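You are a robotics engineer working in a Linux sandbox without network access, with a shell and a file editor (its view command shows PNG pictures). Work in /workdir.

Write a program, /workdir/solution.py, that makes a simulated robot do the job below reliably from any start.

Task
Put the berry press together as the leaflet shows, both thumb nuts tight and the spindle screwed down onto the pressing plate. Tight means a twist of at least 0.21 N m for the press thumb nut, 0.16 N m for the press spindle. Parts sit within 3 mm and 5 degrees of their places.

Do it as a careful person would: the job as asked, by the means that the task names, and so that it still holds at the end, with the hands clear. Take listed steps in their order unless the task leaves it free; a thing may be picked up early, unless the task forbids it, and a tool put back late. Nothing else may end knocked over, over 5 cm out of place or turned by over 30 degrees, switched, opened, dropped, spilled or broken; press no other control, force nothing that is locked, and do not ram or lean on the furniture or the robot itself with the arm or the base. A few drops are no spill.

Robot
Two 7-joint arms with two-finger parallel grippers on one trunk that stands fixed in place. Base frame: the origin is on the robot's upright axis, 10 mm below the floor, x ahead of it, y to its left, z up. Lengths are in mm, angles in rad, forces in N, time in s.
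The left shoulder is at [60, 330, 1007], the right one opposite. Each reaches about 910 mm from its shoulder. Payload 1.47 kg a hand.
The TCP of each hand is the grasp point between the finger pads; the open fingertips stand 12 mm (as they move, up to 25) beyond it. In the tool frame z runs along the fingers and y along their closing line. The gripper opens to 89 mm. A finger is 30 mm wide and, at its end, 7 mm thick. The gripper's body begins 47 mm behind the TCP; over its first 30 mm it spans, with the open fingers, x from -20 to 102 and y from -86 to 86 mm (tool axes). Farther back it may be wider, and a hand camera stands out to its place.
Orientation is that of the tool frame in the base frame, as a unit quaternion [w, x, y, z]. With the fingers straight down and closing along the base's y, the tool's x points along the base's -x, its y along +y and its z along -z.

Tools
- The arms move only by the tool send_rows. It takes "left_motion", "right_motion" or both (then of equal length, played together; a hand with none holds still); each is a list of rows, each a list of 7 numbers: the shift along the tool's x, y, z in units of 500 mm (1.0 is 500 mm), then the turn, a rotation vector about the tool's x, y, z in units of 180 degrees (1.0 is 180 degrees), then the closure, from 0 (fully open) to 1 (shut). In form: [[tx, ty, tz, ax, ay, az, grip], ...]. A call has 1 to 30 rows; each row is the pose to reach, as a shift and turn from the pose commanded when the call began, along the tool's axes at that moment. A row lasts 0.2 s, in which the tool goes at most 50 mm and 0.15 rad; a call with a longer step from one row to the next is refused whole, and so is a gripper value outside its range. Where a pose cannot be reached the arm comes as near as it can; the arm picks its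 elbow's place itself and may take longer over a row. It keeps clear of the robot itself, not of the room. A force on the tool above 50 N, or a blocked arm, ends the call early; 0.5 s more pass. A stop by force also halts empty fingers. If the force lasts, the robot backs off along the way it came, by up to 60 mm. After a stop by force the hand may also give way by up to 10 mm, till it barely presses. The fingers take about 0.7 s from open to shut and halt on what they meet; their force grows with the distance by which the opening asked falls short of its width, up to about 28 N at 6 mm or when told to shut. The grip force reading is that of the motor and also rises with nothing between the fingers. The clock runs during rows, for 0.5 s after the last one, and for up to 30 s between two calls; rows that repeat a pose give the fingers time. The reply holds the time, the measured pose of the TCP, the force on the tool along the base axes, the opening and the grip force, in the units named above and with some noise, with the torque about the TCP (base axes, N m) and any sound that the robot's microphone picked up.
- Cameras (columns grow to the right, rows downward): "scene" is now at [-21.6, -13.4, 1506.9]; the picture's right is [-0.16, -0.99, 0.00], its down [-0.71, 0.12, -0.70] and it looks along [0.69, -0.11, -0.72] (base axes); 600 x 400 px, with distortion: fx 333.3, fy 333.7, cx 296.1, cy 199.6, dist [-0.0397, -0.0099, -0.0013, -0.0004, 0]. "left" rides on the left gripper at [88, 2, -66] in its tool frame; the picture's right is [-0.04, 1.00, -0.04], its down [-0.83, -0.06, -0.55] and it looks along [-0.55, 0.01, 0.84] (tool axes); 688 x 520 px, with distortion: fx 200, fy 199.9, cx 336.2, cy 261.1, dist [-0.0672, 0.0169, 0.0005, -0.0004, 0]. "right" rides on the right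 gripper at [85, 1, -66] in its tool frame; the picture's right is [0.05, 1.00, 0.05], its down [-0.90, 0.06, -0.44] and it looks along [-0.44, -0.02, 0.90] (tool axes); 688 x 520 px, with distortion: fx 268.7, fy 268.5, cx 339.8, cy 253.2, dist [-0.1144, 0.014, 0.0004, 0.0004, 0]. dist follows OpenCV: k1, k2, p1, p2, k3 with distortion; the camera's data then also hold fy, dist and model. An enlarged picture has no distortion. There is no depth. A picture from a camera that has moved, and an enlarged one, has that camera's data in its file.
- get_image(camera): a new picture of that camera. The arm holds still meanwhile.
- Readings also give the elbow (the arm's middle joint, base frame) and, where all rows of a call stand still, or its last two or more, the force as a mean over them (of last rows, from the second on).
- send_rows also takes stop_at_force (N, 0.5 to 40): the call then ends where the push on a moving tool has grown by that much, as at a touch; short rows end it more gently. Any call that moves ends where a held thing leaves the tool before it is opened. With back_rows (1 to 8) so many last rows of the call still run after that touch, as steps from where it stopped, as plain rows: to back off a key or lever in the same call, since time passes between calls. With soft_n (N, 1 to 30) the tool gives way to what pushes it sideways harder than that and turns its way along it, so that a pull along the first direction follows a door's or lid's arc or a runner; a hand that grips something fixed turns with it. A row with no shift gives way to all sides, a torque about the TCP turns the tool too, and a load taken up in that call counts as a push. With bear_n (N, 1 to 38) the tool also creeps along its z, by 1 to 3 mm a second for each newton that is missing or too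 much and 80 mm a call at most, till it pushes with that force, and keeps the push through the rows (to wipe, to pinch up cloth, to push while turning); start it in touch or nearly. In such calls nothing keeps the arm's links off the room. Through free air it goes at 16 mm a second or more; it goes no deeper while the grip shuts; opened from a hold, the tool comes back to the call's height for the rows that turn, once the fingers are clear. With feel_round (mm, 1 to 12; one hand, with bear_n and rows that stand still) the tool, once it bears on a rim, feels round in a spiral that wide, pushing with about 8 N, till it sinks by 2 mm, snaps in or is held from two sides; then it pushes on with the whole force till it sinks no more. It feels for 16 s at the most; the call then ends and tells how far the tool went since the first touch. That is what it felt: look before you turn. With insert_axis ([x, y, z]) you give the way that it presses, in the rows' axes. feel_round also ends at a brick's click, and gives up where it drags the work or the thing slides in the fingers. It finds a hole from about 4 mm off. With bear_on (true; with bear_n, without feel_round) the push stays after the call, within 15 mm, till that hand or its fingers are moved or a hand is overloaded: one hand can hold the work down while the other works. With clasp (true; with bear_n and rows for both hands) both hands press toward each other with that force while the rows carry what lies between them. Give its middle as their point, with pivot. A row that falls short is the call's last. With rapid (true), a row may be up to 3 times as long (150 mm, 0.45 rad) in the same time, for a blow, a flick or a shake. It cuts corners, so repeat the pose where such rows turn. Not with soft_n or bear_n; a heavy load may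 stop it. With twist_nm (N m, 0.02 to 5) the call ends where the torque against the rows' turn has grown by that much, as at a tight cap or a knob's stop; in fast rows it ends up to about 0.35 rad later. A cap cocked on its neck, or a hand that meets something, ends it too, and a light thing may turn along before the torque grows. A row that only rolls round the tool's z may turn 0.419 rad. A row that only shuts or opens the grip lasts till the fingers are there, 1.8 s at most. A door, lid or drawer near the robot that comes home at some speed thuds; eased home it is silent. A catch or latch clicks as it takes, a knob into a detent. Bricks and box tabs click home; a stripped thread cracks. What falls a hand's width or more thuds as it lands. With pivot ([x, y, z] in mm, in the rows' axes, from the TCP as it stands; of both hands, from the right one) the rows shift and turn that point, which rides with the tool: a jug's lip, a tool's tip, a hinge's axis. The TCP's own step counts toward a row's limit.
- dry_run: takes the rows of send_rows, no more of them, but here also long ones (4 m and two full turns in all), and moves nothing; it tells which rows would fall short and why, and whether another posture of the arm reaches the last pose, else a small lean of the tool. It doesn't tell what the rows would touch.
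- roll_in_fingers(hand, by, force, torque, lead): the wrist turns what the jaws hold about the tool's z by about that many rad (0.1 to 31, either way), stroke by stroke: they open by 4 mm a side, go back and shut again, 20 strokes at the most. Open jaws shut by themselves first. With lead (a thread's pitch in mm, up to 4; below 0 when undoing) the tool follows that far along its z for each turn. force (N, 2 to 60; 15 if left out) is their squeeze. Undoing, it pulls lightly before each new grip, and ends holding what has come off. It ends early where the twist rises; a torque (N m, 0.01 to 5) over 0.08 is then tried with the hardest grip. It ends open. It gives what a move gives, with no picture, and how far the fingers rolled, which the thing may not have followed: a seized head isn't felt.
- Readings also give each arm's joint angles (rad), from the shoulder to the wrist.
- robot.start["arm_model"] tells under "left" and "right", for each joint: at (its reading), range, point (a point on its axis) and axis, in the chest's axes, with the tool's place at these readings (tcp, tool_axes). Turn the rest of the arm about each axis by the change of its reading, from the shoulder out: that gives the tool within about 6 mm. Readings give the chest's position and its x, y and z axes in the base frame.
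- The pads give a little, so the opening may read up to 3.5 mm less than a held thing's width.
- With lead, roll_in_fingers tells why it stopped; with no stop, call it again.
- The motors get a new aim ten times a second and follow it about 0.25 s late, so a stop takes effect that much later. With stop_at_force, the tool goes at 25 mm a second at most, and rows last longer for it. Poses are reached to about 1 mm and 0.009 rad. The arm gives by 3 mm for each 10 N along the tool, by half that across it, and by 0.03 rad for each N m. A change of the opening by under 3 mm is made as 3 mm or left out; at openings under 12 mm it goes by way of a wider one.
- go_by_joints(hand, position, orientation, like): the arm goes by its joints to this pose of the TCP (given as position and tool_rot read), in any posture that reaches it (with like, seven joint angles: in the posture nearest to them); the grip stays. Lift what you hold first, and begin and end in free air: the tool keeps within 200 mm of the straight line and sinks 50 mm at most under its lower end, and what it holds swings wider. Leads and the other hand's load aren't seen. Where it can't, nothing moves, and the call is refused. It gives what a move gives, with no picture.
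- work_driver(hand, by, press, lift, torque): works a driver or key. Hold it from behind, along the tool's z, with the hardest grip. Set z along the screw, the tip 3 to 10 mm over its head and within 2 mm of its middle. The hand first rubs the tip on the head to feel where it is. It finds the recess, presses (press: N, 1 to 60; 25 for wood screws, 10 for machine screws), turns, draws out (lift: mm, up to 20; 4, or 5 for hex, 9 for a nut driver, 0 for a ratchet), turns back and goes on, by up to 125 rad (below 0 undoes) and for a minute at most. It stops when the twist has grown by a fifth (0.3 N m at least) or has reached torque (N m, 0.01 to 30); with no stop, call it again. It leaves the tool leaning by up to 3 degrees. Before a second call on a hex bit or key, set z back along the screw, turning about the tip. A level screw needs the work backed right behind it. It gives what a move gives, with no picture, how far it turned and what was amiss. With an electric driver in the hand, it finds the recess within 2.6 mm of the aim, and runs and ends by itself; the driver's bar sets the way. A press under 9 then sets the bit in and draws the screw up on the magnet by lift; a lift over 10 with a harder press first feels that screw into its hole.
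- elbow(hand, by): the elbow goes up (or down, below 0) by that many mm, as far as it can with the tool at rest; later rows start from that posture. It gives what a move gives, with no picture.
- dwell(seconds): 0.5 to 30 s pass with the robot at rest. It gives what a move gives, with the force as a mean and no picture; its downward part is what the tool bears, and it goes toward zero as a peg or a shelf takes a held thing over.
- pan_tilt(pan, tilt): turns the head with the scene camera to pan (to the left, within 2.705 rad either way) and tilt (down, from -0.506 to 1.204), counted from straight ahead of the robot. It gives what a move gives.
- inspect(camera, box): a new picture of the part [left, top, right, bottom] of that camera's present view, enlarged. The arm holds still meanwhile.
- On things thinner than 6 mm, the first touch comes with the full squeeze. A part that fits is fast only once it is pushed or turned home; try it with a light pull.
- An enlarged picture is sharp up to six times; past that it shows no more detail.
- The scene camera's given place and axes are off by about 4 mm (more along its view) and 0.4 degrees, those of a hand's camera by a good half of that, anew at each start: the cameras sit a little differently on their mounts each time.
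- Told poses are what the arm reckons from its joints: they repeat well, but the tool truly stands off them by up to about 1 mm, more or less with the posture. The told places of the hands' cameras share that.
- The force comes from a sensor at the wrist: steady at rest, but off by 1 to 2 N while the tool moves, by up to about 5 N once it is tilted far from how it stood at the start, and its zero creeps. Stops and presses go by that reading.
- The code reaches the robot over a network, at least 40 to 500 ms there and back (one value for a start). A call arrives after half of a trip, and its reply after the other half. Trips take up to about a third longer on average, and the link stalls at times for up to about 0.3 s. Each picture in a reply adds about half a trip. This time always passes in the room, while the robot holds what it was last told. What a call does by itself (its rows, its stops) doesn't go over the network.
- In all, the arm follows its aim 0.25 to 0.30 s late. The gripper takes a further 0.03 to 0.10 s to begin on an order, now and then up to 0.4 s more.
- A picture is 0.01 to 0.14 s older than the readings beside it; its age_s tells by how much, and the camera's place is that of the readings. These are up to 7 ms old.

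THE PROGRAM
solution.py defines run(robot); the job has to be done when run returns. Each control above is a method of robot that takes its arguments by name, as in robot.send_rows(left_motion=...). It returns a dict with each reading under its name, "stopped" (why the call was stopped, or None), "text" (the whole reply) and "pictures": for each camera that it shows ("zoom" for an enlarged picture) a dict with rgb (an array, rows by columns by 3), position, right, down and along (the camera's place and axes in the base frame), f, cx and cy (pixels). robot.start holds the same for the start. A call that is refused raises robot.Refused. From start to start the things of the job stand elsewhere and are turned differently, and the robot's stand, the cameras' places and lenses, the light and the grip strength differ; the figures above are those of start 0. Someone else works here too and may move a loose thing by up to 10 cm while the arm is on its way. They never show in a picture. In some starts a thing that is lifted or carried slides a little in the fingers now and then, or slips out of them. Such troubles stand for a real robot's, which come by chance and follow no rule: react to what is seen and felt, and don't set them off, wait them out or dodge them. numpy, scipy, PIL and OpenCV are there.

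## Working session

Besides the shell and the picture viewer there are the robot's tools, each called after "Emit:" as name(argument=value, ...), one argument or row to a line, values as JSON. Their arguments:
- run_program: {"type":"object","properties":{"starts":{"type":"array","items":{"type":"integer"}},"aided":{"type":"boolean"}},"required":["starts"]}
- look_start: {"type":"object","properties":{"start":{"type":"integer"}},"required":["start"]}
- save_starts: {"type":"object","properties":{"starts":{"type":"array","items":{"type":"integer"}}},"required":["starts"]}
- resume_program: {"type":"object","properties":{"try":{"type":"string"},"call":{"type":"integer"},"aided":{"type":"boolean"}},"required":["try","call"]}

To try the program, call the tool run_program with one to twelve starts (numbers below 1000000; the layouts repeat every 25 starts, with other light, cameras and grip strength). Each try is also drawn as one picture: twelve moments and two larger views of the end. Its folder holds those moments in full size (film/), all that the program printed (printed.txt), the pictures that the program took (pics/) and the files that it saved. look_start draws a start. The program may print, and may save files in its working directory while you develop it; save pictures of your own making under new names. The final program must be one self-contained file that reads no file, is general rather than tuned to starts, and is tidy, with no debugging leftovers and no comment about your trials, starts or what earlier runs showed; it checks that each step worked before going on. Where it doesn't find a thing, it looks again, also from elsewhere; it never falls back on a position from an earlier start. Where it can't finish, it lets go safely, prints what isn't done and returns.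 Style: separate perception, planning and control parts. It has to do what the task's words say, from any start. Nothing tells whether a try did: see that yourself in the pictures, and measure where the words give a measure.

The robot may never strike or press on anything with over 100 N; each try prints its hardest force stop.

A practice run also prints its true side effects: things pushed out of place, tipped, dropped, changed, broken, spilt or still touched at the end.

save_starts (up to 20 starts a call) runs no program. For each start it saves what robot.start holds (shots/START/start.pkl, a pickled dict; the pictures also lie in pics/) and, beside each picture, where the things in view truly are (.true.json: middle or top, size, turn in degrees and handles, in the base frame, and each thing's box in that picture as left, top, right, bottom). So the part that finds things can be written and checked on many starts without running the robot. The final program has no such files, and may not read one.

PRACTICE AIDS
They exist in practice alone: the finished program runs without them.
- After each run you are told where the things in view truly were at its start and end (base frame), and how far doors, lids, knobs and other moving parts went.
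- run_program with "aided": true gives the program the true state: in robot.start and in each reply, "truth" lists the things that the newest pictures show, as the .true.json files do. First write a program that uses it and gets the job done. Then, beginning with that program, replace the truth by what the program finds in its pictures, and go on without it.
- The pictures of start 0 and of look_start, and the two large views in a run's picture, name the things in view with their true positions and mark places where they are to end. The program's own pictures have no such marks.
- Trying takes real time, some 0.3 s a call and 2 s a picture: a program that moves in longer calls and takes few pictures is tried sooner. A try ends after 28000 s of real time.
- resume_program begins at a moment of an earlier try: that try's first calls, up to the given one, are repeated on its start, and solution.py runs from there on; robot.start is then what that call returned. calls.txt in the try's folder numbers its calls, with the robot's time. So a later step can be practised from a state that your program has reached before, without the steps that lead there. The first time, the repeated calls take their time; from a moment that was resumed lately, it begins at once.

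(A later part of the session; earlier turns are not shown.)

```bash
cd /workdir && cat src/d_planning.py
```

```text
# ======================================================================================
# Planning: which hand takes a thing how, where it looks from, and which way it goes
# ======================================================================================

LONGEST_STRETCH = 633.0
STRIDE, TURN_STRIDE = 30.0, 0.135
STAND_OFF = 42.0

# The wrist's place, its distance from the shoulder, the forearm's direction, and the angles of the wrist's three joints.
Posture = collections.namedtuple("Posture", "wrist stretch forearm twist bend roll")
# Which hand holds a thing how, where it takes it, and as which of its twins the thing ends there.
Move = collections.namedtuple("Move", "hand grasp seat twin")


def posture(hand, tools):
    """How the arm stands at these tool poses, with its elbow up."""
    x, z = axis(tools, 0), axis(tools, 2)
    flange = origin(tools) - HAND_LENGTH * z - SHOULDER[hand]
    forearm = unit(flange)
    for _ in range(6):
        out = unit(forearm - dot(forearm, z)[..., None] * z)
        wrist = flange - WRIST_OFFSET * out
        stretch = norm(wrist)
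        corner = np.arccos(np.clip((stretch**2 + FOREARM**2 - UPPER_ARM**2) / (2 * stretch * FOREARM), -1, 1))
        slope = (np.arcsin(wrist[..., 2] / stretch) - corner - FOREARM_BEND)[..., None]
        ahead = towards(heading(wrist))
        forearm = ahead * np.cos(slope) + Z * np.sin(slope)
    under = ahead * np.sin(slope) - Z * np.cos(slope)
    twist = np.arctan2(dot(z, np.cross(forearm, under)), dot(z, under))
    bend = np.arctan2(dot(forearm, out), dot(forearm, z))
    roll = np.arctan2(dot(x, np.cross(z, out)), dot(x, out))
    return Posture(SHOULDER[hand] + wrist, stretch, forearm, twist, bend, roll)


def strain(hand, tools):
    """How near these tool poses bring the arm to one of its limits: 0 is easy, over 1 is too much."""
    arm = posture(hand, tools)
    margins = [(LONGEST_STRETCH - arm.stretch) / 30, (arm.stretch - 250) / 60, (110 - abs(arm.twist) / DEG) / 40,
               (arm.bend / DEG - 20) / 15, (158 - abs(arm.roll) / DEG) / 60]
    return np.maximum(1 - np.min(margins, 0), 0)


def leant(tool, rotation):
    """The tool pose, turned about the TCP by a rotation vector in the base's axes."""
    return shift(origin(tool)) @ turn(rotation) @ shift(-origin(tool)) @ tool


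def eased(hand, tool):
    """The tool pose, leant toward the shoulder or away from it as far as the arm needs to reach it."""
    angles = np.arange(-40, 41, 2)
    tools = np.array([leant(tool, angle * DEG * unit(np.cross(origin(tool) - SHOULDER[hand], Z))) for angle in angles])
    return tools[np.argmin(np.maximum(strain(hand, tools), 1) + abs(angles) / 100)]


def aloft(tool):
    """The tool pose, raised to where the hand and its load are over all things."""
    return shift(max(1130 - tool[2, 3], 0) * Z) @ tool


def tool_pose(position, yaw, lean=(0, 0, 0)):
    """Fingers down and the tool's x at this heading, then leant by a level rotation vector."""
    return shift(position) @ turn(lean) @ frame((0, 0, 0), -Z, towards(yaw))


def steps(hand, start, goal, stride=STRIDE):
    """Tool poses from start to goal, one for each row; the wrist rolls the way round that it can."""
    def parts(tool):
        lean, ahead = swing(-Z, axis(tool, 2)), heading(origin(tool) - SHOULDER[hand])
        return np.r_[origin(tool), ahead + wrap(heading(axis(turn(-lean) @ tool, 0)) - ahead), lean]

    begin, change = parts(start), parts(goal) - parts(start)
    count = int(max(norm(change[:3]) / stride, 1.05 * (abs(change[3]) + norm(change[4:])) / TURN_STRIDE)) + 1
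    return [tool_pose(part[:3], part[3], part[4:]) for part in begin + np.outer(np.arange(1, count + 1) / count, change)]


def clearance(pose, boxes, cloud, enough):
    """How far the cloud's points stay from boxes that are given in the frame of a pose."""
    points = apply(inverse(pose), cloud)
    for k in (1, 0, 2):
        points = points[(points[:, k] > boxes[:, k, 0].min() - enough) & (points[:, k] < boxes[:, k, 1].max() + enough)]
    outside = [np.maximum(boxes[:, k, :1] - points[:, k], points[:, k] - boxes[:, k, 1:]) for k in range(3)]
    return np.sqrt(sum(np.maximum(part, 0) ** 2 for part in outside).min(initial=enough**2))


def forearm_is_clear(hand, tool, cloud):
    arm = posture(hand, tool)
    return clearance(frame(arm.wrist, -arm.forearm, Z), FOREARM_ROOM, cloud[cloud[:, 2] > arm.wrist[2] - 180], 1) > 0


def swept(boxes, back):
    """The room that boxes in the tool frame take up as the hand draws back so far along its fingers."""
    return boxes - back * np.outer(Z, (1, 0))


def lowest(pose, boxes):
    return (boxes * pose[2, :3, None]).min(2).sum(1).min() + pose[2, 3]


def cloud_of(things):
    return np.vstack([np.empty((0, 3))] + [thing.skin for thing in things])


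def route(hand, start, goal, gap, scene, load=None):
    """Tool poses from start to goal, over the things and no higher than need be; None if there's no way."""
    cloud, bodies = cloud_of(scene.without(load)), [(np.eye(4), hand_boxes(gap))]
    if load:
        bodies.append((inverse(start) @ load.pose, load.size * load.shape.bounds[None]))

    def room(tool):
        return np.array([min(clearance(tool @ grip, boxes, cloud, 22), lowest(tool @ grip, boxes) - scene.table - RAIL_TOP)
                         for grip, boxes in bodies])

    def passable(tools, least):
        roll = posture(hand, np.array(tools)).roll
        return (strain(hand, np.array(tools)).max() < limit and abs(np.diff(roll)).max(initial=0) < 1
                and all((room(tool) >= least - 2).all() and forearm_is_clear(hand, tool, cloud) for tool in tools))

    limit, at_start, at_goal = max(1.2, strain(hand, start) + 0.1), room(start), room(goal)
    if passable(steps(hand, start, goal, STRIDE / 2), 22 if norm(origin(goal - start)) > 40 else np.minimum(at_start, at_goal)):
        return steps(hand, start, goal)
    for straighten, height in itertools.product((0, 1), np.arange(max(start[2, 3], goal[2, 3]), scene.table + 480, 20)):
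        above = [eased(hand, shift(0, 0, height - tool[2, 3]) @ leant(tool, straighten * swing(axis(tool, 2), -Z)))
                 for tool in (start, goal)]
        up, across, down = steps(hand, start, above[0]), steps(hand, *above), steps(hand, above[1], goal)
        if passable(across, 22) and passable(up, at_start - 0.3 * abs(at_start)) and passable(down, at_goal - 0.3 * abs(at_goal)):
            return up + across + down
    return None


class Grasp:
    """A way to hold a thing, in the thing's own frame.

    The fingers close along one axis and point down, tilted about it. The spot on the thing comes to lie
    so far (bite) behind the fingertips, and so far (aside) from their middle toward their lower edge.
    """

    def __init__(self, width, spare, spot, closing, tilt, bite, aside=0.0, cost=0.0):
        self.width, self.opening, self.tilt = width, width + spare, tilt
        self.cost = cost + min(abs(tilt) / 30, 2)
        along = apply(turn(tilt * DEG * closing), unit(closing * closing[2] - Z))
        across = np.cross(closing, along)
        self.pose = frame(spot + along * (bite - fingertips(width)) + aside * np.sign(across[2]) * across, along, across)
        self.boxes = np.unique(np.vstack([hand_boxes(width), hand_boxes(self.opening)]), axis=0)

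    def turned(self, twin):
        grasp = copy.copy(self)
        grasp.pose = twin @ self.pose
        return grasp

    def squared(self, grip):
        """A thing's pose in the tool frame, once the closing fingers have centred it and turned it square to them."""
        seen = grip @ self.pose
        return frame(origin(seen) * (1, 0, 1), axis(seen, 2) * (1, 0, 1), axis(seen, 0) * (1, 0, 1)) @ inverse(self.pose)


def grasps_of(thing, awkward=False):
    """The ways to hold a thing; the steeply tilted and the shallow ones only if it lies awkwardly."""
    def tilts(gentle, steep=()):
        return sorted({sign * tilt for tilt in gentle + awkward * steep for sign in (1, -1)})

    size = thing.size
    if thing.kind == "stave":
        top, middle = size * STAVE_LENGTH - 13, size * STAVE_LENGTH / 2
        by_faces = [(top, tilt, bite) for tilt in tilts((0, 7, 14, 21, 30), (45, 65, 90)) for bite in (13,) + awkward * (2, -9)]
        by_faces += [(middle, tilt, bite) for tilt in tilts((), (72, 90)) for bite in (2, -9)]
        by_edges = [(z, tilt) for z in (top - 20, middle - 15, 8) for tilt in tilts((), (45, 58, 70, 89) if z > middle else (70, 89))]
        return ([Grasp(10 * size, 12, z * Z, Y, tilt, bite, cost=(13 - bite) / 20) for z, tilt, bite in by_faces]
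                + [Grasp(40 * size, 14, z * Z + 3.3 * np.sign(tilt) * Y, X, tilt, 0, -15) for z, tilt in by_edges]
                + [Grasp(40 * size, 14, top * Z, X, tilt, 10, cost=2) for tilt in tilts((0, 12, 24))])
    if thing.kind == "hoop":
        wall, draft = size * np.array([63, 0, HOOP_HEIGHT]), unit(X + 0.058 * Z)
        return [Grasp(19.5, 14, wall, side * draft, tilt, 12 - abs(tilt) / 6) for side in (1, -1) for tilt in tilts((0, 8, 16), (24, 32))]
    if thing.kind == "plate":
        return [Grasp(35.7 * size, 16, (size * PLATE_HEIGHT - 12) * Z, Y, tilt, 14) for tilt in tilts((0, 8, 16, 24), (34, 45, 65, 85, 105))]
    if thing.kind == "beam":
        return [Grasp(32 * size, 18, 2.5 * Z, X, tilt, 0, 15 * (tilt != 0)) for tilt in tilts((0, 10, 20), (30, 40))]
    if thing.kind == "nut":
        ways = [(3 + abs(tilt) / 9, tilt, 0, 7 * (tilt != 0), 0.2 * (tilt != 0)) for tilt in tilts((0, 1, 8, 16, 24, 32), (40, 50))]
        ways += [(8, tilt, 0, 10, 1.5) for tilt in tilts((), (1, 12, 24, 36))]
        ways += [(10 * size, tilt, 7, aside, 0.2) for tilt in tilts((), (62, 75, 90, 105)) for aside in (0, 7)]
        ways += [(size * NUT_HEIGHT - depth, tilt, 0, aside, 0.2) for tilt in tilts((), (120, 135, 150, 168, 179))
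                 for depth, aside in ((1.5, 0), (2.8, 9), (4.5, -10))]
        return [Grasp(29.5 * size, 16, z * Z, Y, *way) for z, *way in ways]
    knob = size * (KNOB_FOOT + 8) * Z
    by_knob = [Grasp(47.4 * size, 18, knob, Y, tilt, 11) for tilt in tilts((0, 8, 16, 24, 32), (42, 52, 62, 72, 82, 95, 110, 125))]
    by_knob += [Grasp(47.4 * size, 18, (size * KNOB_TOP - 3.5) * Z, Y, tilt, 0, -13) for tilt in tilts((), (125, 133, 141))]
    return by_knob + [Grasp(13 * size, 16, 30 * Z, Y, tilt, 4, cost=6) for tilt in tilts((), (55, 76, 95, 115))]


class Holds:
    """For a thing where it is, or in a seat: what it costs each hand to hold and raise it by each grasp, and as which twin."""

    def __init__(self, thing, grasps, others, scene, seat=None):
        self.grasps, self.seat = grasps, seat
        self.costs, self.twins = np.full((len(HANDS), len(grasps)), np.inf), {}
        thing, rise = (thing.at(seat.pose), seat.depth + 12) if seat else (thing, 30)
        loose = [other for other in others if other in scene.loose()]
        if seat and any(overlap(thing.at(shift(height * Z) @ thing.pose), loose) > 0 for height in (0, rise)):
            return
        turns, cloud = twins(thing), cloud_of(others)
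        floor, near = min(thing.skin[:, 2].min(), scene.table + 2 * BOARD_TOP), cloud[norm(cloud - thing.middle) < 380]
        for (h, hand), (g, grasp) in itertools.product(enumerate(HANDS), enumerate(grasps)):
            tools = thing.pose @ turns @ grasp.pose
            effort = np.maximum(strain(hand, tools), strain(hand, shift(rise * Z) @ tools))
            lean = angle_between(axis(tools, 2), -Z)
            efforts = effort**2 + abs(posture(hand, tools).roll) / 20 + lean**2 + (np.maximum(lean / DEG - 58, 0) / 11) ** 2
            efforts += grasp.cost + 1.5 * scene.setbacks[thing.kind, hand, grasp.tilt]
            for k in np.argsort(np.where(effort < 1, efforts, np.inf)):
                if effort[k] >= 1 or efforts[k] >= self.costs[h, g]:
                    break
                if lowest(tools[k], grasp.boxes) < floor + 0.5:
                    continue
                room = clearance(tools[k], swept(grasp.boxes, STAND_OFF), near, 12)
                cost = efforts[k] + 5 / (1 + room) - 5 / 13
                if room > 0.4 and cost < self.costs[h, g] and forearm_is_clear(hand, tools[k], cloud):
                    self.costs[h, g], self.twins[h, g] = cost, turns[k]

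    def cost_to(self, target):
        return (self.costs + target.costs).min()

    def move_to(self, target):
        """The cheapest way to carry the thing to the target's seat without changing the grip."""
        best = np.unravel_index((self.costs + target.costs).argmin(), self.costs.shape)
        taken_as, put_as = self.twins[best], target.twins[best]
        return Move(HANDS[best[0]], self.grasps[best[1]].turned(taken_as), target.seat, put_as @ inverse(taken_as))


def rests(thing, rack):
    """Seats where the thing can be left for a moment, to be taken another way."""
    if thing.kind == "stave":
        return [Seat(rack, shift(x, y, BOARD_TOP) @ turn(90 * DEG * Z), RAIL_TOP - BOARD_TOP) for x in GROOVES for y in (-45, 0, 45)]
    if thing.kind == "nut":
        return [Seat(rack, shift(x, 115, BOARD_TOP), 0) for x in GROOVES[:3]]
    if thing.kind == "spindle":
        lying = [Seat(rack, shift(x, 195, 5.4) @ turn(-76 * DEG * Y), 0) for x in (100, 150)]
        return [Seat(rack, shift(*SOCKET, BOARD_TOP), SOCKET_TOP - BOARD_TOP)] + lying
    return [Seat(rack, shift(np.mean(GROOVES), 0, RAIL_TOP), 0)]


def beds(thing, rack):
    """Rests on and beside the rack where a thing that has fallen over can be laid down again, at any heading."""
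    def bed(spot, yaw, tilt):
        lying = Thing(thing.kind, turn(yaw * DEG * Z) @ turn(tilt * DEG), 1)
        return Seat(rack, shift(spot - np.r_[lying.middle[:2], lying.skin[:, 2].min()]) @ lying.pose, 0)

    floor, rails = [(x, y, z) for x in (20, 95) for y, z in ((125, BOARD_TOP), (215, 0))], [(x, -20, RAIL_TOP) for x in GROOVES[:2]]
    half_round, all_round = range(15, 180, 30), range(15, 360, 30)
    lies = {"stave": [(floor + rails, half_round, [90 * X, 90 * Y])],
            "nut": [(floor, all_round, [90 * Y]), (rails, (90, -90), [90 * Y]), (floor + rails, [0], [180 * Y])],
            "plate": [(floor[2:], all_round, [112 * Y])],
            "spindle": [(floor[2:], all_round, [76 * Y]), (floor, [0], [180 * Y])]}
    seats = [bed(*way) for ways in lies.get(thing.kind, ()) for way in itertools.product(*ways)]
    return [seat for seat in seats if overlap(thing.at(seat.pose), [rack]) < 0.5]


def plan_move(thing, seat, scene):
    """The next move that brings the thing to its seat, or to a rest from which it can get there; None if there's none."""
    others, rack, fallen = scene.without(thing), scene.one("rack"), bool(lean_of(thing) > 36 * DEG)
    for awkward, places, good_enough in ((fallen, (), 6), (fallen, (rests,), 16), (True, (rests, beds), np.inf)):
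        grasps = grasps_of(thing, awkward)
        source, target = Holds(thing, grasps, others, scene), Holds(thing, grasps, others, scene, seat)
        stops = [Holds(thing, grasps, others, scene, rest) for place in places for rest in place(thing, rack)
                 if overlap(thing.at(rest.pose), scene.without(thing, rack)) < -4]
        to_go = {target: 0}
        for stop in stops * 3:
            to_go[stop] = 1 + min(stop.cost_to(later) + cost for later, cost in to_go.items())
        costs = {stop: source.cost_to(stop) + cost for stop, cost in to_go.items()}
        if min(costs.values()) < good_enough:
            return source.move_to(min(costs, key=costs.get))
    return None


def slide(offset):
    """Shifts that grow in short steps up to the offset."""
    return np.array([shift(part) for part in np.linspace(0 * offset, offset, round(norm(offset) / 5) + 1)])


def better_places(thing, scene):
    """Level offsets by which a thing can slide freely to where it is easier to take; the best first."""
    def ease(offset):
        moved = thing.at(shift(offset) @ thing.pose)
        if (scene.depth_on_table(moved.middle) < 45
                or any(overlap(thing.at(pose), others) > 0.5 for pose in slide(offset)[1:] @ shift(2 * Z) @ thing.pose)):
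            return 0
        return np.sum(1 / (2 + Holds(moved, grasps, others, scene).costs)) / (50 + norm(offset)) ** 0.7

    others, grasps = scene.without(thing), grasps_of(thing, True)
    directions = towards(heading(axis(scene.one("rack").pose, 0)) + np.arange(0, 360, 15) * DEG)
    offsets = np.vstack([length * directions for length in (30, 60, 90, 130, 170)])
    eases = np.array([ease(offset) for offset in offsets])
    return offsets[np.argsort(-eases)[: np.sum(eases > ease(0 * Z))]]


def plan_push(thing, scene):
    """The hand and the tool poses with which its shut fingers push a thing to where it can be taken, if there's a way."""
    def behind(tool, height, ahead):
        tool = shift(*thing.middle[:2], height - lowest(tool, boxes)) @ tool
        tools = slide(160 * ahead) @ shift(-160 * ahead) @ tool
        return next((tool for tool in tools if clearance(tool, boxes, skin, 9) < 8), tool)

    def is_free(hand, tool):
        return clearance(tool, boxes, cloud, 3) > 1 and forearm_is_clear(hand, tool, cloud)

    skin, cloud, boxes = thing.skin, cloud_of(scene.without(thing)), swept(hand_boxes(0), STAND_OFF)
    leans = [0 * Z] + [tilt * DEG * towards(angle * DEG) for tilt in (18, 36) for angle in range(0, 360, 45)]
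    heights = np.arange(skin[:, 2].min() + 3, skin[:, 2].max() - 2, 10.5)[:3]
    for offset, lean, yaw, height in itertools.product(better_places(thing, scene), leans, (90, 270, 0, 180), heights):
        tips_first = tool_pose((0, 0, 0), heading(offset) + yaw * DEG, lean) @ shift(-fingertips(0) * Z)
        tools = slide(offset + 6 * unit(offset)) @ behind(tips_first, height, unit(offset))
        for hand in HANDS:
            if strain(hand, tools).max() < 1 and all(is_free(hand, tool) for tool in tools[::2]):
                return hand, tools
    return None, []


def pair_up(things, seats, scene):
    """Shares like things out among their seats; gives the pairs, those with a seat that is hard to get at first."""
    grasps, placed = grasps_of(things[0]), {seat: things[0].at(seat.pose) for seat in seats}
    sources = [Holds(thing, grasps, scene.without(thing), scene) for thing in things]
    targets = [Holds(things[0], grasps, scene.without(*things) + [placed[other] for other in seats if other is not seat], scene, seat)
               for seat in seats]
    costs = np.array([[min(source.cost_to(target), 12) for target in targets] for source in sources])
    pairs = sorted(zip(*linear_sum_assignment(costs)), key=lambda pair: (costs[pair] >= 12, -targets[pair[1]].costs.min()))
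    return [(things[row], seats[column]) for row, column in pairs]


def screwing_pose(thing):
    """The hand, the tool pose and the grasp for turning a nut or the spindle about its upright axis."""
    grasp = next(grasp for grasp in grasps_of(thing) if grasp.tilt == 0)
    position = origin(thing.pose @ grasp.pose) + 3 * Z
    tools = {hand: tool_pose(position, heading(position - SHOULDER[hand])) for hand in HANDS}
    hand = min(HANDS, key=lambda hand: posture(hand, tools[hand]).stretch)
    return hand, tools[hand], grasp


def stand_off(hand, tool, grasp, scene, thing):
    """The pose, back along the fingers, from which the open hand goes in to a grasp or to which it withdraws."""
    cloud = cloud_of(scene.without(thing))
    backs = [STAND_OFF] + [back for back in (60, 80, 110) if clearance(tool, swept(grasp.boxes, back), cloud, 1) > 0]
    poses = [eased(hand, tool @ shift(-back * Z)) for back in backs]
    rooms = [min(clearance(shift(rise * Z) @ pose, grasp.boxes, cloud, 7) for rise in (0, 25, 60)) for pose in poses]
    return poses[np.argmax(rooms)]


def viewpoint(hand, mount, start, point, direction, distance, scene):
    """A tool pose from which the hand's camera sees the point from about this direction, and its cost."""
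    sight = unit(Z - 0.27 * X)
    ahead, tools = heading(point - SHOULDER[hand]), []
    for yaw, forward, sideways in itertools.product(range(-135, 136, 27), range(-10, 45, 9), range(-30, 31, 10)):
        tool = tool_pose((0, 0, 0), ahead + yaw * DEG, DEG * (sideways * towards(ahead) - forward * towards(ahead + np.pi / 2)))
        tools.append(shift(point - apply(tool, origin(mount) + distance * sight)) @ tool)
    tools = np.array(tools)
    effort = strain(hand, tools)
    costs = (angle_between(-tools[:, :3, :3] @ sight, direction) / (8 * DEG)) ** 2 + effort**2
    costs += angle_between(axis(tools, 0), axis(start, 0)) + angle_between(axis(tools, 2), -Z)
    cloud, boxes = cloud_of(scene.things), hand_boxes(WIDEST)
    for k in np.argsort(costs):
        if effort[k] < 1 and clearance(tools[k], boxes, cloud, 40) > 35 and lowest(tools[k], boxes) > scene.table + 140:
            return tools[k], costs[k]
    return None, np.inf


def search_spots(near, scene):
    """Spots to look at for a thing: where it is likely to be, then all of the table within reach, nearest first."""
    grid = [np.array([x, y, scene.table + 20]) for x in (450, 620, 790) for y in range(-700, 701, 200)]
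    grid = [spot for spot in grid if scene.depth_on_table(spot) > -30 and norm(spot - near) > 70]
    return [np.array([*near[:2], scene.table + 20])] + sorted(grid, key=lambda spot: norm(spot - near))


def waiting_pose(hand, scene):
    """Where a hand waits: out of the other's way, with its camera turned toward where the press is built."""
    side, middle = np.sign(SHOULDER[hand][1]), np.mean([pan.middle[1] for pan in scene.all("pan")] or [0])
    position = np.array([400, side * max(500, side * middle + 370), 1077])
    away = heading(position - (580, middle, 0))
    return tool_pose(position, away, 28 * DEG * towards(away + np.pi / 2))


def pan_goal(scene):
    """A free place for the pan in the direction of its spout, on the table and within good reach of both hands."""
    pan = scene.one("pan")
    centre, tree = origin(pan.pose), cKDTree(cloud_of(scene.without(pan, *scene.fitted))[:, :2])
    places = centre + level_grid(np.zeros(3), 45, 8).reshape(-1, 3)
    places = places[(angle_between(centre - places, axis(pan.pose, 0) + X) < 35 * DEG) & (scene.depth_on_table(places) > 85 * pan.size)]
    places = np.vstack([centre, places])
    room = np.min([tree.query((places + share * (centre - places))[:, :2])[0] for share in (0, 0.2, 0.4, 0.6)], 0)
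    spans = np.sort([norm((places - SHOULDER[hand])[:, :2]) for hand in HANDS], 0)
    costs = (np.maximum(spans[0] - 570, 0) / 20) ** 2 + (np.maximum(spans[1] - 600, 0) / 45) ** 2 + norm(places - centre) / 200
    costs += (np.maximum(140 * pan.size - room, 0) / 2) ** 2 + (np.maximum(130 - scene.depth_on_table(places), 0) / 25) ** 2
    return places[np.argmin(costs)]


def plan_tow(pan, goal):
    """The hand and the tool poses that tow the pan by its spout; like a trailer, it swings in behind the hand."""
    def track(end):
        tail, marks = spout + wheelbase * axis(pan.pose, 0), []
        for spot in np.linspace(spout, end, int(norm(end - spout) / 2.4) + 2):
            marks.append((spot, unit(tail - spot)))
            tail = spot + wheelbase * marks[-1][1]
        return marks

    def tools(tilt):
        return [tool_pose(spot, heading(ahead), tilt * DEG * np.cross(ahead, Z)) @ shift(-10 * Z) for spot, ahead in track(end)]

    spout, wheelbase = pan.world(SPOUT), 187 * pan.size
    end = spout + goal - origin(pan.pose)
    for _ in range(8):
        end = end + 0.7 * (goal + pan.size * SPOUT[0] * track(end)[-1][1] - end) * (1, 1, 0)
    ways = itertools.product(HANDS, map(tools, (10, 15, 20, 25, 30)))
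    return min(ways, key=lambda way: strain(way[0], np.array(way[1])).max())
```

```bash
cd /workdir && cat src/e_control.py
```

```text
# ======================================================================================
# Control: the robot's calls, and what the hands feel
# ======================================================================================


class Mishap(Exception):
    """A step hasn't gone as planned."""


class Refusal(Mishap):
    """The robot has refused a call."""


class Dropped(Mishap):
    """The thing that a hand held has left it."""


class Arm:
    """One arm. Rows count from the pose last commanded, so that pose is kept as its aim."""

    def __init__(self, body, hand):
        self.body, self.hand = body, hand
        self.aim, self.opening = self.pose, self.gap
        self.load = self.grip = None

    def reading(self, name):
        return np.array(self.body.readings[f"{self.hand}_{name}"], float)

    @property
    def pose(self):
        return shift(self.reading("position")) @ turn(Rotation.from_quat(np.roll(self.reading("tool_rot"), -1)).as_rotvec())

    @property
    def gap(self):
        return float(self.reading("finger_gap"))

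    def send(self, poses, **options):
        """Goes through these tool poses, one to a row. Gives why it was stopped, or None."""
        for begin in range(0, len(poses), 20):
            part = poses[begin : begin + 20]
            moves = inverse(self.aim) @ np.array(part)
            closure = np.clip(1 - self.opening / WIDEST, 0, 1)
            rows = [np.r_[origin(move) / 500, rotation_vector(move) / np.pi, closure].tolist() for move in moves]
            reply = self.body.call("send_rows", **{f"{self.hand}_motion": rows}, **options)
            stopped, miss = reply["stopped"], norm(origin(self.pose - part[-1]))
            self.aim = self.pose if stopped or miss > (2.5 if "short" in reply["text"] else 12) else part[-1]
            self.follow_load(stopped)
            if stopped or miss > 12:
                return stopped or "the arm fell short"
        return None

    def follow_load(self, stopped):
        if self.load:
            self.load.pose = self.pose @ self.grip
            if self.gap < 3 or "left the tool" in (stopped or ""):
                kind, self.load = self.load.kind, None
                raise Dropped(f"the {kind} slipped out of the {self.hand} hand")

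    def follow(self, poses, **options):
        """Goes through poses in free air."""
        stopped = self.send(poses, **options)
        if stopped:
            raise Mishap(f"the {self.hand} arm was stopped: {stopped}")

    def move(self, goal, stride=STRIDE, **options):
        self.follow(steps(self.hand, self.aim, goal, stride), **options)

    def go(self, goal, scene):
        """Goes to a pose by a way that keeps clear of the things. Gives why it was stopped, or None."""
        poses = route(self.hand, self.aim, goal, max(self.gap, self.opening), scene, self.load)
        return self.send(poses) if poses else "it has no clear way"

    def travel(self, goal, scene):
        """Like go; if that fails or winds the arm up, it starts afresh from the waiting pose."""
        if self.go(goal, scene) or self.wound_up():
            self.send(steps(self.hand, self.aim, eased(self.hand, aloft(self.aim)), 15))
            self.go(waiting_pose(self.hand, scene), scene)
            self.unwind(aloft(waiting_pose(self.hand, scene)))
            self.unwind(eased(self.hand, aloft(goal)))
            stopped = self.go(goal, scene)
            if stopped:
                raise Mishap(f"the {self.hand} arm was stopped: {stopped}")

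    def corrected(self, goal):
        """The pose to command, near the present one, so that the measured pose becomes the goal."""
        return goal @ inverse(self.pose) @ self.aim

    def settle(self, goal):
        """Brings the measured pose onto a goal nearby, as closely as the joints' steps allow."""
        for close_enough in (0.5, 0.8, 1.2):
            miss = inverse(self.pose) @ goal
            if max(norm(origin(miss)), 150 * norm(rotation_vector(miss))) < close_enough:
                break
            poses = steps(self.hand, self.aim, self.corrected(goal), 5)
            self.follow(poses + poses[-1:], stop_at_force=8)

    def feel(self, offset, force, stride=4.0):
        """Moves by an offset, slowly, until it touches something. Tells whether it did."""
        return self.send(steps(self.hand, self.aim, shift(offset) @ self.aim, stride), stop_at_force=force) is not None

    def feel_round(self, width):
        """Bears on a rim with what it holds, and feels round until that sinks in."""
        self.send([self.aim] * 3, bear_n=4, feel_round=width, insert_axis=(-self.aim[2, :3]).tolist())
        self.aim = self.pose

    def lift(self, height):
        """Raises what it holds by so much. Tells whether that came freely."""
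        return not self.feel(height * Z, 10, 5)

    def reach(self, goal, force):
        """Goes in to a grasp along the fingers, slowly and ready to stop. Gives how far short of it the hand ended."""
        self.settle(goal @ shift(0, 0, max(apply(inverse(goal), origin(self.pose))[2], -110)))
        self.send(steps(self.hand, self.aim, self.corrected(goal), 5), stop_at_force=force)
        return norm(origin(goal - self.pose))

    def draw_back(self):
        self.send(steps(self.hand, self.aim, eased(self.hand, self.aim @ shift(-STAND_OFF * Z)), 10))

    def jaws(self, opening):
        self.opening = opening
        self.send([self.aim] * 2)

    def hold(self, thing):
        """Notes that the thing, as it now stands, rides with the hand."""
        self.load, self.grip = thing, inverse(self.pose) @ thing.pose

    def release(self, opening):
        self.load = None
        self.jaws(opening)

    def roll(self, angle, lead, torque):
        """Screws what is between the fingers, and ends open. Gives why it stopped early, or None."""
        self.load = None
        reply = self.body.call("roll_in_fingers", hand=self.hand, by=angle, lead=lead, torque=torque)
        self.aim, self.opening = self.pose, self.gap
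        return reply["stopped"]

    def shoulder_turn(self, tool):
        """The first joint's angle with which the upper arm faces this tool pose."""
        return float(-np.sign(SHOULDER[self.hand][1]) * heading(origin(tool) - SHOULDER[self.hand]))

    def wound_up(self):
        """Whether the shoulder or the wrist has flipped over, so that a joint would soon come to its end."""
        joints = self.reading("joint angles")
        return joints[5] < 0.1 or (abs(joints[0] - self.shoulder_turn(self.pose)) > 1.7 and abs(joints[1]) > 0.5)

    def unwind(self, goal):
        """Goes from free air to free air by the joints, into the arm's plainest posture, if the arm can."""
        orientation = np.roll(Rotation.from_matrix(goal[:3, :3]).as_quat(), 1).tolist()
        with contextlib.suppress(Refusal):
            reply = self.body.call("go_by_joints", hand=self.hand, position=origin(goal).tolist(), orientation=orientation,
                                   like=[self.shoulder_turn(goal), 0, 0, 1.7, 0, 1.4, 0])
            self.aim = self.pose
            self.follow_load(reply["stopped"])

    def solids(self):
        """The hand and the arm's links, as far as they can hide things from a camera."""
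        elbow, wrist = self.reading("elbow"), apply(self.pose, -(HAND_LENGTH + 10) * Z)
        links = [drum(58, -50, norm(end - elbow) + 30, frame(elbow, end - elbow, Y), 8) for end in (SHOULDER[self.hand], wrist)]
        return links + [box(*sides, self.pose) for sides in hand_boxes(self.gap)]


class Body:
    """The robot, with its newest readings, its arms and its cameras."""

    def __init__(self, robot):
        self.robot, self.readings = robot, dict(robot.start)
        self.arms = {hand: Arm(self, hand) for hand in HANDS}
        self.cameras = {name: Camera(name, picture, self.carrier(name)) for name, picture in robot.start["pictures"].items()}

    def call(self, control, **arguments):
        try:
            reply = getattr(self.robot, control)(**arguments)
        except self.robot.Refused as refusal:
            raise Refusal(f"{control} was refused: {refusal}") from refusal
        self.readings.update(reply)
        return reply

    def carrier(self, camera):
        return self.arms[camera].pose if camera in self.arms else np.eye(4)

    def look(self, name, point, radius):
        """An enlarged picture, by this camera, of what lies round a point."""
        camera = self.cameras[name]
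        reply = self.call("inspect", camera=name, box=camera.box_round(point, radius, self.carrier(name)))
        return View(camera, reply["pictures"]["zoom"], point, [solid for arm in self.arms.values() for solid in arm.solids()])
```

```bash
cd /workdir && cat src/f_job.py
```

```text
# ======================================================================================
# The job
# ======================================================================================


class Lookout:
    """Moves the cameras about, and keeps the scene up to date with what they show."""

    def __init__(self, body, scene):
        self.body, self.scene = body, scene

    def wait(self, *hands):
        for hand in hands:
            arm, goal = self.body.arms[hand], waiting_pose(hand, self.scene)
            if norm(origin(arm.pose - goal)) > 15 or angle_between(axis(arm.pose, 0), axis(goal, 0)) > 5 * DEG:
                arm.travel(goal, self.scene)
            if arm.opening < WIDEST - 3:
                arm.jaws(WIDEST)

    def turn_of(self, hand):
        """Gives this arm the table to itself."""
        self.wait(*(other for other in HANDS if other != hand))
        return self.body.arms[hand]

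    def look_round(self, point, radius, hand=None, rolls=(0, 0, 0)):
        """Views of a point: by the head camera, and from three sides by a hand's."""
        hand = hand or min(HANDS, key=lambda hand: norm(point - SHOULDER[hand]))
        arm, ahead, views = self.turn_of(hand), heading(point - SHOULDER[hand]), []
        for bearing, slant, roll in zip((-115, 180, 115), (0.5, 0.1, 0.5), rolls):
            like, direction = tool_pose(point, ahead + roll * DEG), Z + slant * towards(ahead + bearing * DEG)
            tool, _ = viewpoint(hand, self.body.cameras[hand].mount, like, point, direction, 250 + radius / 2, self.scene)
            if tool is not None:
                with contextlib.suppress(Mishap):
                    arm.travel(tool, self.scene)
                    views.append(self.body.look(hand, point, radius))
        return views or [self.body.look("scene", point, radius)]

    def watch(self, hand, point, radius):
        """Views of a point from where the cameras now are; the working hand's own camera counts most."""
        views = [self.body.look(name, point, radius) for name in (hand, "scene", *(other for other in HANDS if other != hand))]
        views[0].sway, views[2].sway = 0.3, 1.5
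        return views

    def find_pan(self):
        """Finds the pan, and from it the table's height and the size of the press."""
        scene, gaze = self.scene, heading(axis(self.body.cameras["scene"].mount, 2))
        for distance, aside in itertools.product((800, 550, 1050), (0, 0.35, -0.35)):
            spot = distance * towards(gaze + aside) + (scene.table + 50) * Z
            glance = self.body.look("scene", spot, 230)
            for guess in glimpse_pan(glance, scene, spot):
                scene.things.append(guess)
                views = self.look_round(guess.middle, 135)
                scene.forget(guess)
                pan = size_up_pan(views, guess)
                if pan.match > SURE["pan"]:
                    line_up(glance, pan, [])
                    fit(views + [glance], {pan: Play(4, (0.1, 0.1, 2), 0.01)}, [], (6, 4, 2.5, 1.5, 1.2), calibrate=True)
                    scene.table, scene.size = pan.pose[2, 3], pan.size
                    scene.things.append(pan)
                    return
        raise Mishap("the pan was not found")

    def calibrate(self):
        """Finds how far the cameras are off their told places, from views of the pan by all of them."""
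        pan = self.scene.one("pan")
        views = [view for hand in reversed(HANDS) for view in self.look_round(pan.middle, 125, hand, (70, 0, -70))]
        self.wait(*HANDS)
        views.append(self.body.look("scene", pan.middle, 125))
        line_up(views[-1], pan, self.scene.without(pan))
        fit(views, {pan: Play(5, (0.1, 0.1, 3), 0.01)}, self.scene.without(pan), (6, 4, 2.5, 1.5, 1.2, 1, 1), calibrate=True)
        for thing in self.scene.without(pan):
            thing.pose, thing.size = shift(0, 0, pan.pose[2, 3] - self.scene.table) @ thing.pose, pan.size
        self.scene.table, self.scene.size = pan.pose[2, 3], pan.size

    def glimpse(self, kind, spots):
        """The likeliest thing of this kind in the head camera's views of these spots."""
        found = [thing for spot, view in spots for thing in search([view], self.scene, kind, spot, 250)]
        return max(found, key=lambda thing: thing.match, default=None)

    def find_surroundings(self):
        """Finds the rack, the table's edge and the leaflet; gives a spot for the hoop, the plate and the beam."""
        scene, centre = self.scene, origin(self.scene.one("pan").pose)
        self.wait(*HANDS)
        spots = [(spot, self.body.look("scene", spot, 230)) for spot in (centre + (-150, y, 20) for y in (320, -320))]
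        rack = self.glimpse("rack", spots)
        behind = (rack.middle if rack else spots[0][0]) + (300, 0, 130)
        leaflet = self.glimpse("leaflet", [(behind, self.body.look("scene", behind, 280))])
        if leaflet and leaflet.match > SURE["leaflet"]:
            scene.things.append(leaflet)
        hints = [self.glimpse(kind, spots) for kind in ("hoop", "plate", "beam")]
        self.find(("rack",), rack.middle if rack else spots[0][0])
        if scene.lacks("rack"):
            raise Mishap("the staves' rack was not found")
        self.wait(*HANDS)
        scene.table_edge, _ = find_table_edge([self.body.look("scene", scene.one("rack").world((-70, -260, 0)), 150)], scene)
        return np.mean([hint.middle for hint in hints if hint and hint.match > 0.7 * SURE[hint.kind]] or [spots[1][0]], 0)

    def find(self, kinds, near, fallen=False, looks=None):
        """Looks round a place, and then ever farther off, until all things of these kinds are found."""
        for spot in search_spots(near, self.scene)[:looks]:
            if not any(map(self.scene.lacks, kinds)):
                break
            views = self.look_round(spot, 175)
            if fallen:
                self.wait(*HANDS)
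                self.take_stock(views + [self.body.look("scene", spot, 175)], spot)
            else:
                self.pick_out(views, kinds, spot)

    def pick_out(self, views, kinds, spot, fallen=False):
        for kind in filter(self.scene.lacks, kinds):
            found = search(views, self.scene, kind, spot, 160, self.scene.lacks(kind), fallen)
            self.scene.things += [thing for thing in found if thing.match > SURE[kind]]

    def look_in_seats(self, views, kind):
        """Notes the missing things of this kind that prove to be in a seat, or part way in."""
        for seat in self.scene.free_seats(kind):
            guess = Thing(kind, seat.pose, self.scene.size)
            refit(views, guess, {guess: Play(1, 1.5)}, self.scene.things, along_seat(guess))
            if self.scene.lacks(kind) and guess.seen > 100 and guess.match > SURE[kind]:
                self.scene.things.append(guess)

    def take_stock(self, views, spot):
        """Sees which things round a spot have left their places, and looks there for all that are missing."""
        scene, rack = self.scene, self.scene.one("rack")
        self.review(views, [rack] + scene.loose())
        self.pick_out(views, ["rack"], spot)
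        scene.things += [rack] * scene.lacks("rack")
        for fallen, kind in itertools.product((False, True), ("hoop", "plate", "beam", "spindle", "stave", "nut")):
            if scene.lacks(kind):
                for view in views:
                    view.discount(scene.things)
                if not fallen:
                    self.look_in_seats(views, kind)
                self.pick_out(views, [kind], spot, fallen)
        for thing in scene.loose():
            scene.note_if_seated(thing)

    def review(self, views, things):
        """Forgets those of the things that the views should show in their places, but don't."""
        for thing in things:
            again = thing.at(thing.pose)
            fit(views, {again: Play(2, 2)}, self.scene.without(thing))
            if again.seen > 30 and not is_there(again, min(again.seen / 100, 1)):
                self.scene.forget(thing)

    def find_pan_again(self):
        """Finds the pan near where it is thought to be. Gives the views."""
        scene, pan = self.scene, self.scene.one("pan")
        for hand in sorted(HANDS, key=lambda hand: norm(pan.middle - SHOULDER[hand])):
            views = self.look_round(pan.middle, 160, hand)
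            turned = [pan.at(pan.pose @ turn(angle * DEG * Z)) for angle in range(-39, 40, 3)]
            found = [pan.at(pan.pose)] + first(6, sweep(views, turned, 110))
            for guess in found:
                riders = [thing.at(guess.pose @ pose) for thing, pose in scene.fitted.items()]
                fit(views, {guess: resting_play(guess, 4)}, riders + scene.without(pan, *scene.fitted))
            best = by_match(found)[0]
            if best.match > SURE["pan"]:
                pan.pose = best.pose
                scene.follow_pan()
                return views
        raise Mishap("the pan was lost from view")

    def measure(self, hand, thing, play, base=None, poses=()):
        """Brings the thing's pose up to date, together with that of the base that it is on or over."""
        views = self.watch(hand, thing.middle - 10 * Z, thing.shape.radius + (25 if base else 10))
        plays = {thing: play, **({base: Play((2, 2, 0.1), (0.02, 0.02, 0.7))} if base else {})}
        refit(views, thing, plays, self.scene.without(*plays), poses)
        if base and not is_there(base):
            nudged = [shift(offset) @ base.pose @ turn(angle * DEG * Z)
                      for offset in level_grid(np.zeros(3), 8, 2).reshape(-1, 3) for angle in np.arange(-6, 7, 1.5)]
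            refit(views, base, plays, self.scene.without(*plays), np.array(nudged))
        if base not in self.scene.fitted and thing not in self.scene.fitted:
            self.scene.follow_pan()
        for measured in plays:
            if not is_there(measured):
                raise Mishap(f"the {measured.kind} isn't where it should be")

    def measure_held(self, arm, base):
        """Measures how a thing sits between the fingers, where it may have slid or turned."""
        tool, slides = arm.pose, np.arange(-12, 13, 2)
        turns = np.array([turn(angle * DEG * Y) for angle in range(-20, 21, 2)])
        poses = np.vstack([tool @ shift(x, 0, z) @ turns @ arm.grip for x in slides for z in slides])
        self.measure(arm.hand, arm.load, Play((2, 0.15, 2), (0.3, 2, 0.3), axes=tool), base, poses)
        arm.hold(arm.load)


MOST_ACTIONS, MOST_SETBACKS = 45, 10
PUSH = {"stave": 6, "hoop": 6, "plate": 5, "beam": 7, "nut": 3, "spindle": 4}  # N
THREADS = {"nut": (1.25, 0.28), "spindle": (3.7, 0.23)}  # pitch, and the twist to reach in N m
TIGHT_HEIGHT = {"nut": POST_SHOULDER + BEAM_HEIGHT, "spindle": PAN_FLOOR + PLATE_HEIGHT}


class Job:
    """The steps of the leaflet, each checked before the next."""

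    def __init__(self, robot):
        self.body, self.scene = Body(robot), Scene()
        self.lookout = Lookout(self.body, self.scene)
        self.lost_at, self.tight = {}, []

    def survey(self):
        """Finds the pan, brings it within reach, and finds the parts."""
        lookout, scene = self.lookout, self.scene
        for hand, arm in self.body.arms.items():
            arm.unwind(waiting_pose(hand, scene))
        lookout.find_pan()
        lookout.find(("hoop", "plate", "beam"), lookout.find_surroundings(), looks=5)
        self.bring_pan_near()
        lookout.calibrate()
        rack = scene.one("rack")
        scene.forget(rack)
        lookout.find(("rack", "stave"), rack.world((80, 10, 0)), looks=4)
        scene.things += [rack] * scene.lacks("rack")
        lookout.find(("spindle", "nut"), rack.world((100, 180, 0)), looks=4)

    def bring_pan_near(self):
        """Tows the pan by its spout to where the hands can work on it from above."""
        pan, goal = self.scene.one("pan"), pan_goal(self.scene)
        for _ in range(4):
            if dot(origin(pan.pose) - goal, axis(pan.pose, 0)) < 20:
                return
            hand, poses = plan_tow(pan, goal)
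            arm = self.lookout.turn_of(hand)
            arm.opening = 50
            arm.travel(poses[0] @ shift(-50 * Z), self.scene)
            if arm.reach(poses[0], 8) < 5:
                arm.jaws(0)
                if abs(arm.gap - 23.5 * pan.size) < 4:
                    lifted = [shift(7 * Z) @ pose for pose in poses[:1] * 3 + poses]
                    arm.send(lifted + [shift(5 * Z + 2 * axis(poses[-1], 0)) @ poses[-1]])
                    moved = arm.pose @ inverse(poses[0]) @ pan.pose
                    pan.pose = frame((*origin(moved)[:2], self.scene.table), Z, axis(moved, 0))
                    self.scene.follow_pan()
                arm.jaws(50)
            arm.move(arm.aim @ shift(-60 * Z))
            self.lookout.find_pan_again()

    def to_do(self, kind):
        """What is still to be done with the things of this kind, in words; None if nothing is."""
        fitted = [thing for thing in self.scene.fitted if thing.kind == kind]
        missing = len(self.scene.loose(kind)) + self.scene.lacks(kind)
        if missing:
            return f"{missing} x {kind} not in place"
        return f"{kind} not tight" if kind in THREADS and any(thing not in self.tight for thing in fitted) else None

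    def assemble(self):
        """Works at the leaflet's first unfinished step until none is left, and a last look at the press agrees."""
        for _ in range(MOST_ACTIONS):
            if not any(map(self.to_do, PARTS)):
                self.check_press()
            kind = next(filter(self.to_do, PARTS), None)
            if not kind:
                return
            if sum(self.scene.setbacks.values()) > MOST_SETBACKS:
                break
            self.act(kind)
        raise Mishap("too much has gone wrong")

    def act(self, kind):
        """Tightens what is slack, or else carries one thing of this kind."""
        slack = [thing for thing in self.scene.fitted if thing.kind == kind and kind in THREADS and thing not in self.tight]
        thing, move = (slack[0], None) if slack else self.next_move(kind)
        hand = move.hand if move else screwing_pose(thing)[0]
        try:
            if move:
                self.carry(thing, move)
            else:
                self.screw_down(thing)
        except Mishap as mishap:
            print(f"{mishap}; looking again")
            if not isinstance(mishap, Dropped):
                self.scene.setbacks[kind, hand, move and move.grasp.tilt] += 1
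            self.recover(self.body.arms[hand], thing)

    def next_move(self, kind):
        """The thing of this kind to carry next, and how. Where there's none, or no way to take it, it looks again."""
        scene = self.scene
        for looks in (0, 1, 4, None, None):
            self.lookout.find((kind,), self.lost_at.get(kind, scene.one("rack").middle), True, looks)
            loose = scene.loose(kind)
            for thing, seat in pair_up(loose, scene.free_seats(kind), scene) if loose else ():
                move = plan_move(thing, seat, scene)
                if move:
                    return thing, move
            for thing in loose:
                if looks != 0:
                    self.push(thing)
                self.lost_at[kind] = thing.middle
            scene.forget(*loose)
        raise Mishap(f"no hand can bring the {kind} to its place" if loose else f"the {kind} was not found")

    def push(self, thing):
        """Pushes a thing that no hand can take to a better place, if there is one."""
        hand, poses = plan_push(thing, self.scene)
        if not hand:
            return
        arm = self.lookout.turn_of(hand)
        arm.opening = 0
        with contextlib.suppress(Mishap):
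            arm.travel(eased(hand, poses[0] @ shift(-STAND_OFF * Z)), self.scene)
            if arm.reach(poses[0], 5) < 3.5:
                arm.send(poses, stop_at_force=7)
                thing.pose = shift(origin(arm.pose - poses[0]) * (1, 1, 0)) @ thing.pose
        arm.draw_back()

    def carry(self, thing, move):
        """Takes the thing to the move's seat; if that can't be done, it goes back to where it was."""
        arm, rack = self.lookout.turn_of(move.hand), self.scene.one("rack")
        self.take(arm, thing, move.grasp)
        relative = inverse(rack.pose) @ thing.pose
        home = Seat(rack, shift(origin(relative) * (1 / rack.size - 1)) @ relative, RAIL_TOP - BOARD_TOP)
        try:
            if not arm.lift(30):
                self.let_go(arm, thing, move.grasp)
                raise Mishap(f"the {thing.kind} is stuck")
            self.put(arm, move)
        except Mishap:
            if arm.load:
                self.put(arm, move._replace(seat=home, twin=np.eye(4)), by_sight=False)
            raise
        self.check_seated(arm.hand, thing, move.seat.base)

    def take(self, arm, thing, grasp):
        """Looks at the thing once more, and grips it."""
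        arm.opening = grasp.opening
        arm.travel(stand_off(arm.hand, thing.pose @ grasp.pose, grasp, self.scene, thing), self.scene)
        self.lookout.measure(arm.hand, thing, resting_play(thing, 2))
        if arm.reach(thing.pose @ grasp.pose, 5) > 3.5:
            raise Mishap(f"the fingers met something on their way to the {thing.kind}")
        arm.jaws(0)
        if not -3.5 < arm.gap - grasp.width < 2.5:
            self.scene.ghosts += [thing] * (arm.gap < 3)
            raise Mishap(f"the fingers didn't close on the {thing.kind}")
        thing.pose = arm.pose @ grasp.squared(inverse(arm.pose) @ thing.pose)
        arm.hold(thing)

    def put(self, arm, move, by_sight=True):
        """Carries what the arm holds over the seat, lines it up by sight, lowers it by feel and lets go."""
        thing, seat = arm.load, move.seat
        deep_enough = np.clip(seat.depth / 2, 2, 5) if seat.depth else 5

        def tool(over_rim, aside=(0, 0, 0)):
            return shift((seat.depth + over_rim) * Z + aside) @ seat.pose @ move.twin @ inverse(arm.grip)

        def offset():
            return thing.middle - thing.at(seat.pose).middle

        arm.travel(eased(arm.hand, tool(28)), self.scene)
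        for aside in np.vstack([np.zeros((2, 3)), 1.5 * towards(np.array([2, 0, 1, 3]) * np.pi / 2)]):
            if by_sight:
                arm.send(steps(arm.hand, arm.aim, tool(11), 5), stop_at_force=PUSH[thing.kind])
                self.lookout.measure_held(arm, seat.base)
            arm.settle(tool(4, aside))
            for _ in range(3):
                touched = arm.feel(-(max(offset()[2], -2) + 5) * Z, PUSH[thing.kind], 3)
                if touched and not 2 < offset()[2] < seat.depth - 3:
                    break
            if by_sight and thing.kind in THREADS and deep_enough <= offset()[2] < seat.depth + 3:
                arm.feel_round(2.5)
            if not by_sight or (touched and offset()[2] < deep_enough) or not arm.lift(seat.depth + 11 - offset()[2]):
                self.let_go(arm, thing, move.grasp)
                return
        raise Mishap(f"the {thing.kind} wouldn't go in")

    def let_go(self, arm, thing, grasp):
        arm.release(grasp.opening)
        arm.move(stand_off(arm.hand, arm.aim, grasp, self.scene, thing), 10)

    def check_seated(self, hand, thing, base):
        """Looks at a thing that has been put down, and notes it as fitted if it sits in one of its seats."""
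        self.lookout.measure(hand, thing, Play((1.5, 1.5, 0.7), 1.5), base, along_seat(thing))
        self.scene.note_if_seated(thing)

    def screw_down(self, thing):
        """Turns a nut or the spindle until it is tight, and sees that it has gone all the way down."""
        hand, tool, grasp = screwing_pose(thing)
        arm = self.lookout.turn_of(hand)
        arm.opening = grasp.opening
        arm.travel(eased(hand, shift(30 * Z) @ tool), self.scene)
        if arm.reach(tool, 4) > 3.5:
            raise Mishap(f"the fingers met something on their way to the {thing.kind}")
        stopped = next(filter(None, (arm.roll(25, *THREADS[thing.kind]) for _ in range(6))), "it turns on and on")
        thing.pose = shift(0, 0, arm.pose[2, 3] - tool[2, 3]) @ thing.pose
        self.let_go(arm, thing, grasp)
        self.lookout.measure(hand, thing, Play((1, 1, 2), (1, 1, 5)), self.scene.one("beam"), along_seat(thing))
        self.scene.note_fitted(thing)
        if "torque asked for" not in stopped:
            raise Mishap(f"the {thing.kind} isn't tight: {stopped}")
        if self.scene.one("pan").local(origin(thing.pose))[2] > TIGHT_HEIGHT[thing.kind] + 3:
            raise Mishap(f"the {thing.kind} has stuck on its way down")
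        self.tight.append(thing)

    def get_clear(self, arm):
        """Sets down what the hand may still hold, opens it, and draws it back."""
        if arm.load:
            with contextlib.suppress(Dropped):
                arm.feel((self.scene.table - arm.load.skin[:, 2].min()) * Z, 4, 5)
        arm.release(max(arm.opening, min(arm.gap + 12, WIDEST)))
        arm.draw_back()

    def recover(self, arm, thing):
        """After a mishap with a thing: gets the hand clear, and sees anew how the press and the thing stand."""
        self.get_clear(arm)
        self.lost_at[thing.kind] = thing.middle
        if thing not in self.scene.fitted:
            self.scene.forget(thing)
        self.check_press()
        self.lookout.find((thing.kind,), thing.middle, True, 1)
        if norm(pan_goal(self.scene) - origin(self.scene.one("pan").pose)) > 55:
            with contextlib.suppress(Mishap):
                self.bring_pan_near()
            self.check_press()

    def check_press(self):
        """Looks whether the parts last put in are still there; they keep the earlier ones in their places."""
        views = self.lookout.find_pan_again()
        self.lookout.review(views, self.scene.loose())
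        for kind in reversed(PARTS):
            self.lookout.review(views, [thing for thing in self.scene.fitted if thing.kind == kind])
            if kind not in THREADS and not self.to_do(kind):
                break

    def give_up(self):
        for hand, arm in self.body.arms.items():
            with contextlib.suppress(Mishap):
                self.get_clear(arm)
                self.lookout.wait(hand)


def run(robot):
    job = Job(robot)
    try:
        job.survey()
        job.assemble()
        job.lookout.wait(*HANDS)
    except Exception as trouble:
        print(f"Stopping: {trouble}")
        job.give_up()
    left = list(filter(None, map(job.to_do, PARTS)))
    print(f"Not done: {', '.join(left)}" if left else "The press is together, with the nuts and the spindle tight.")
```

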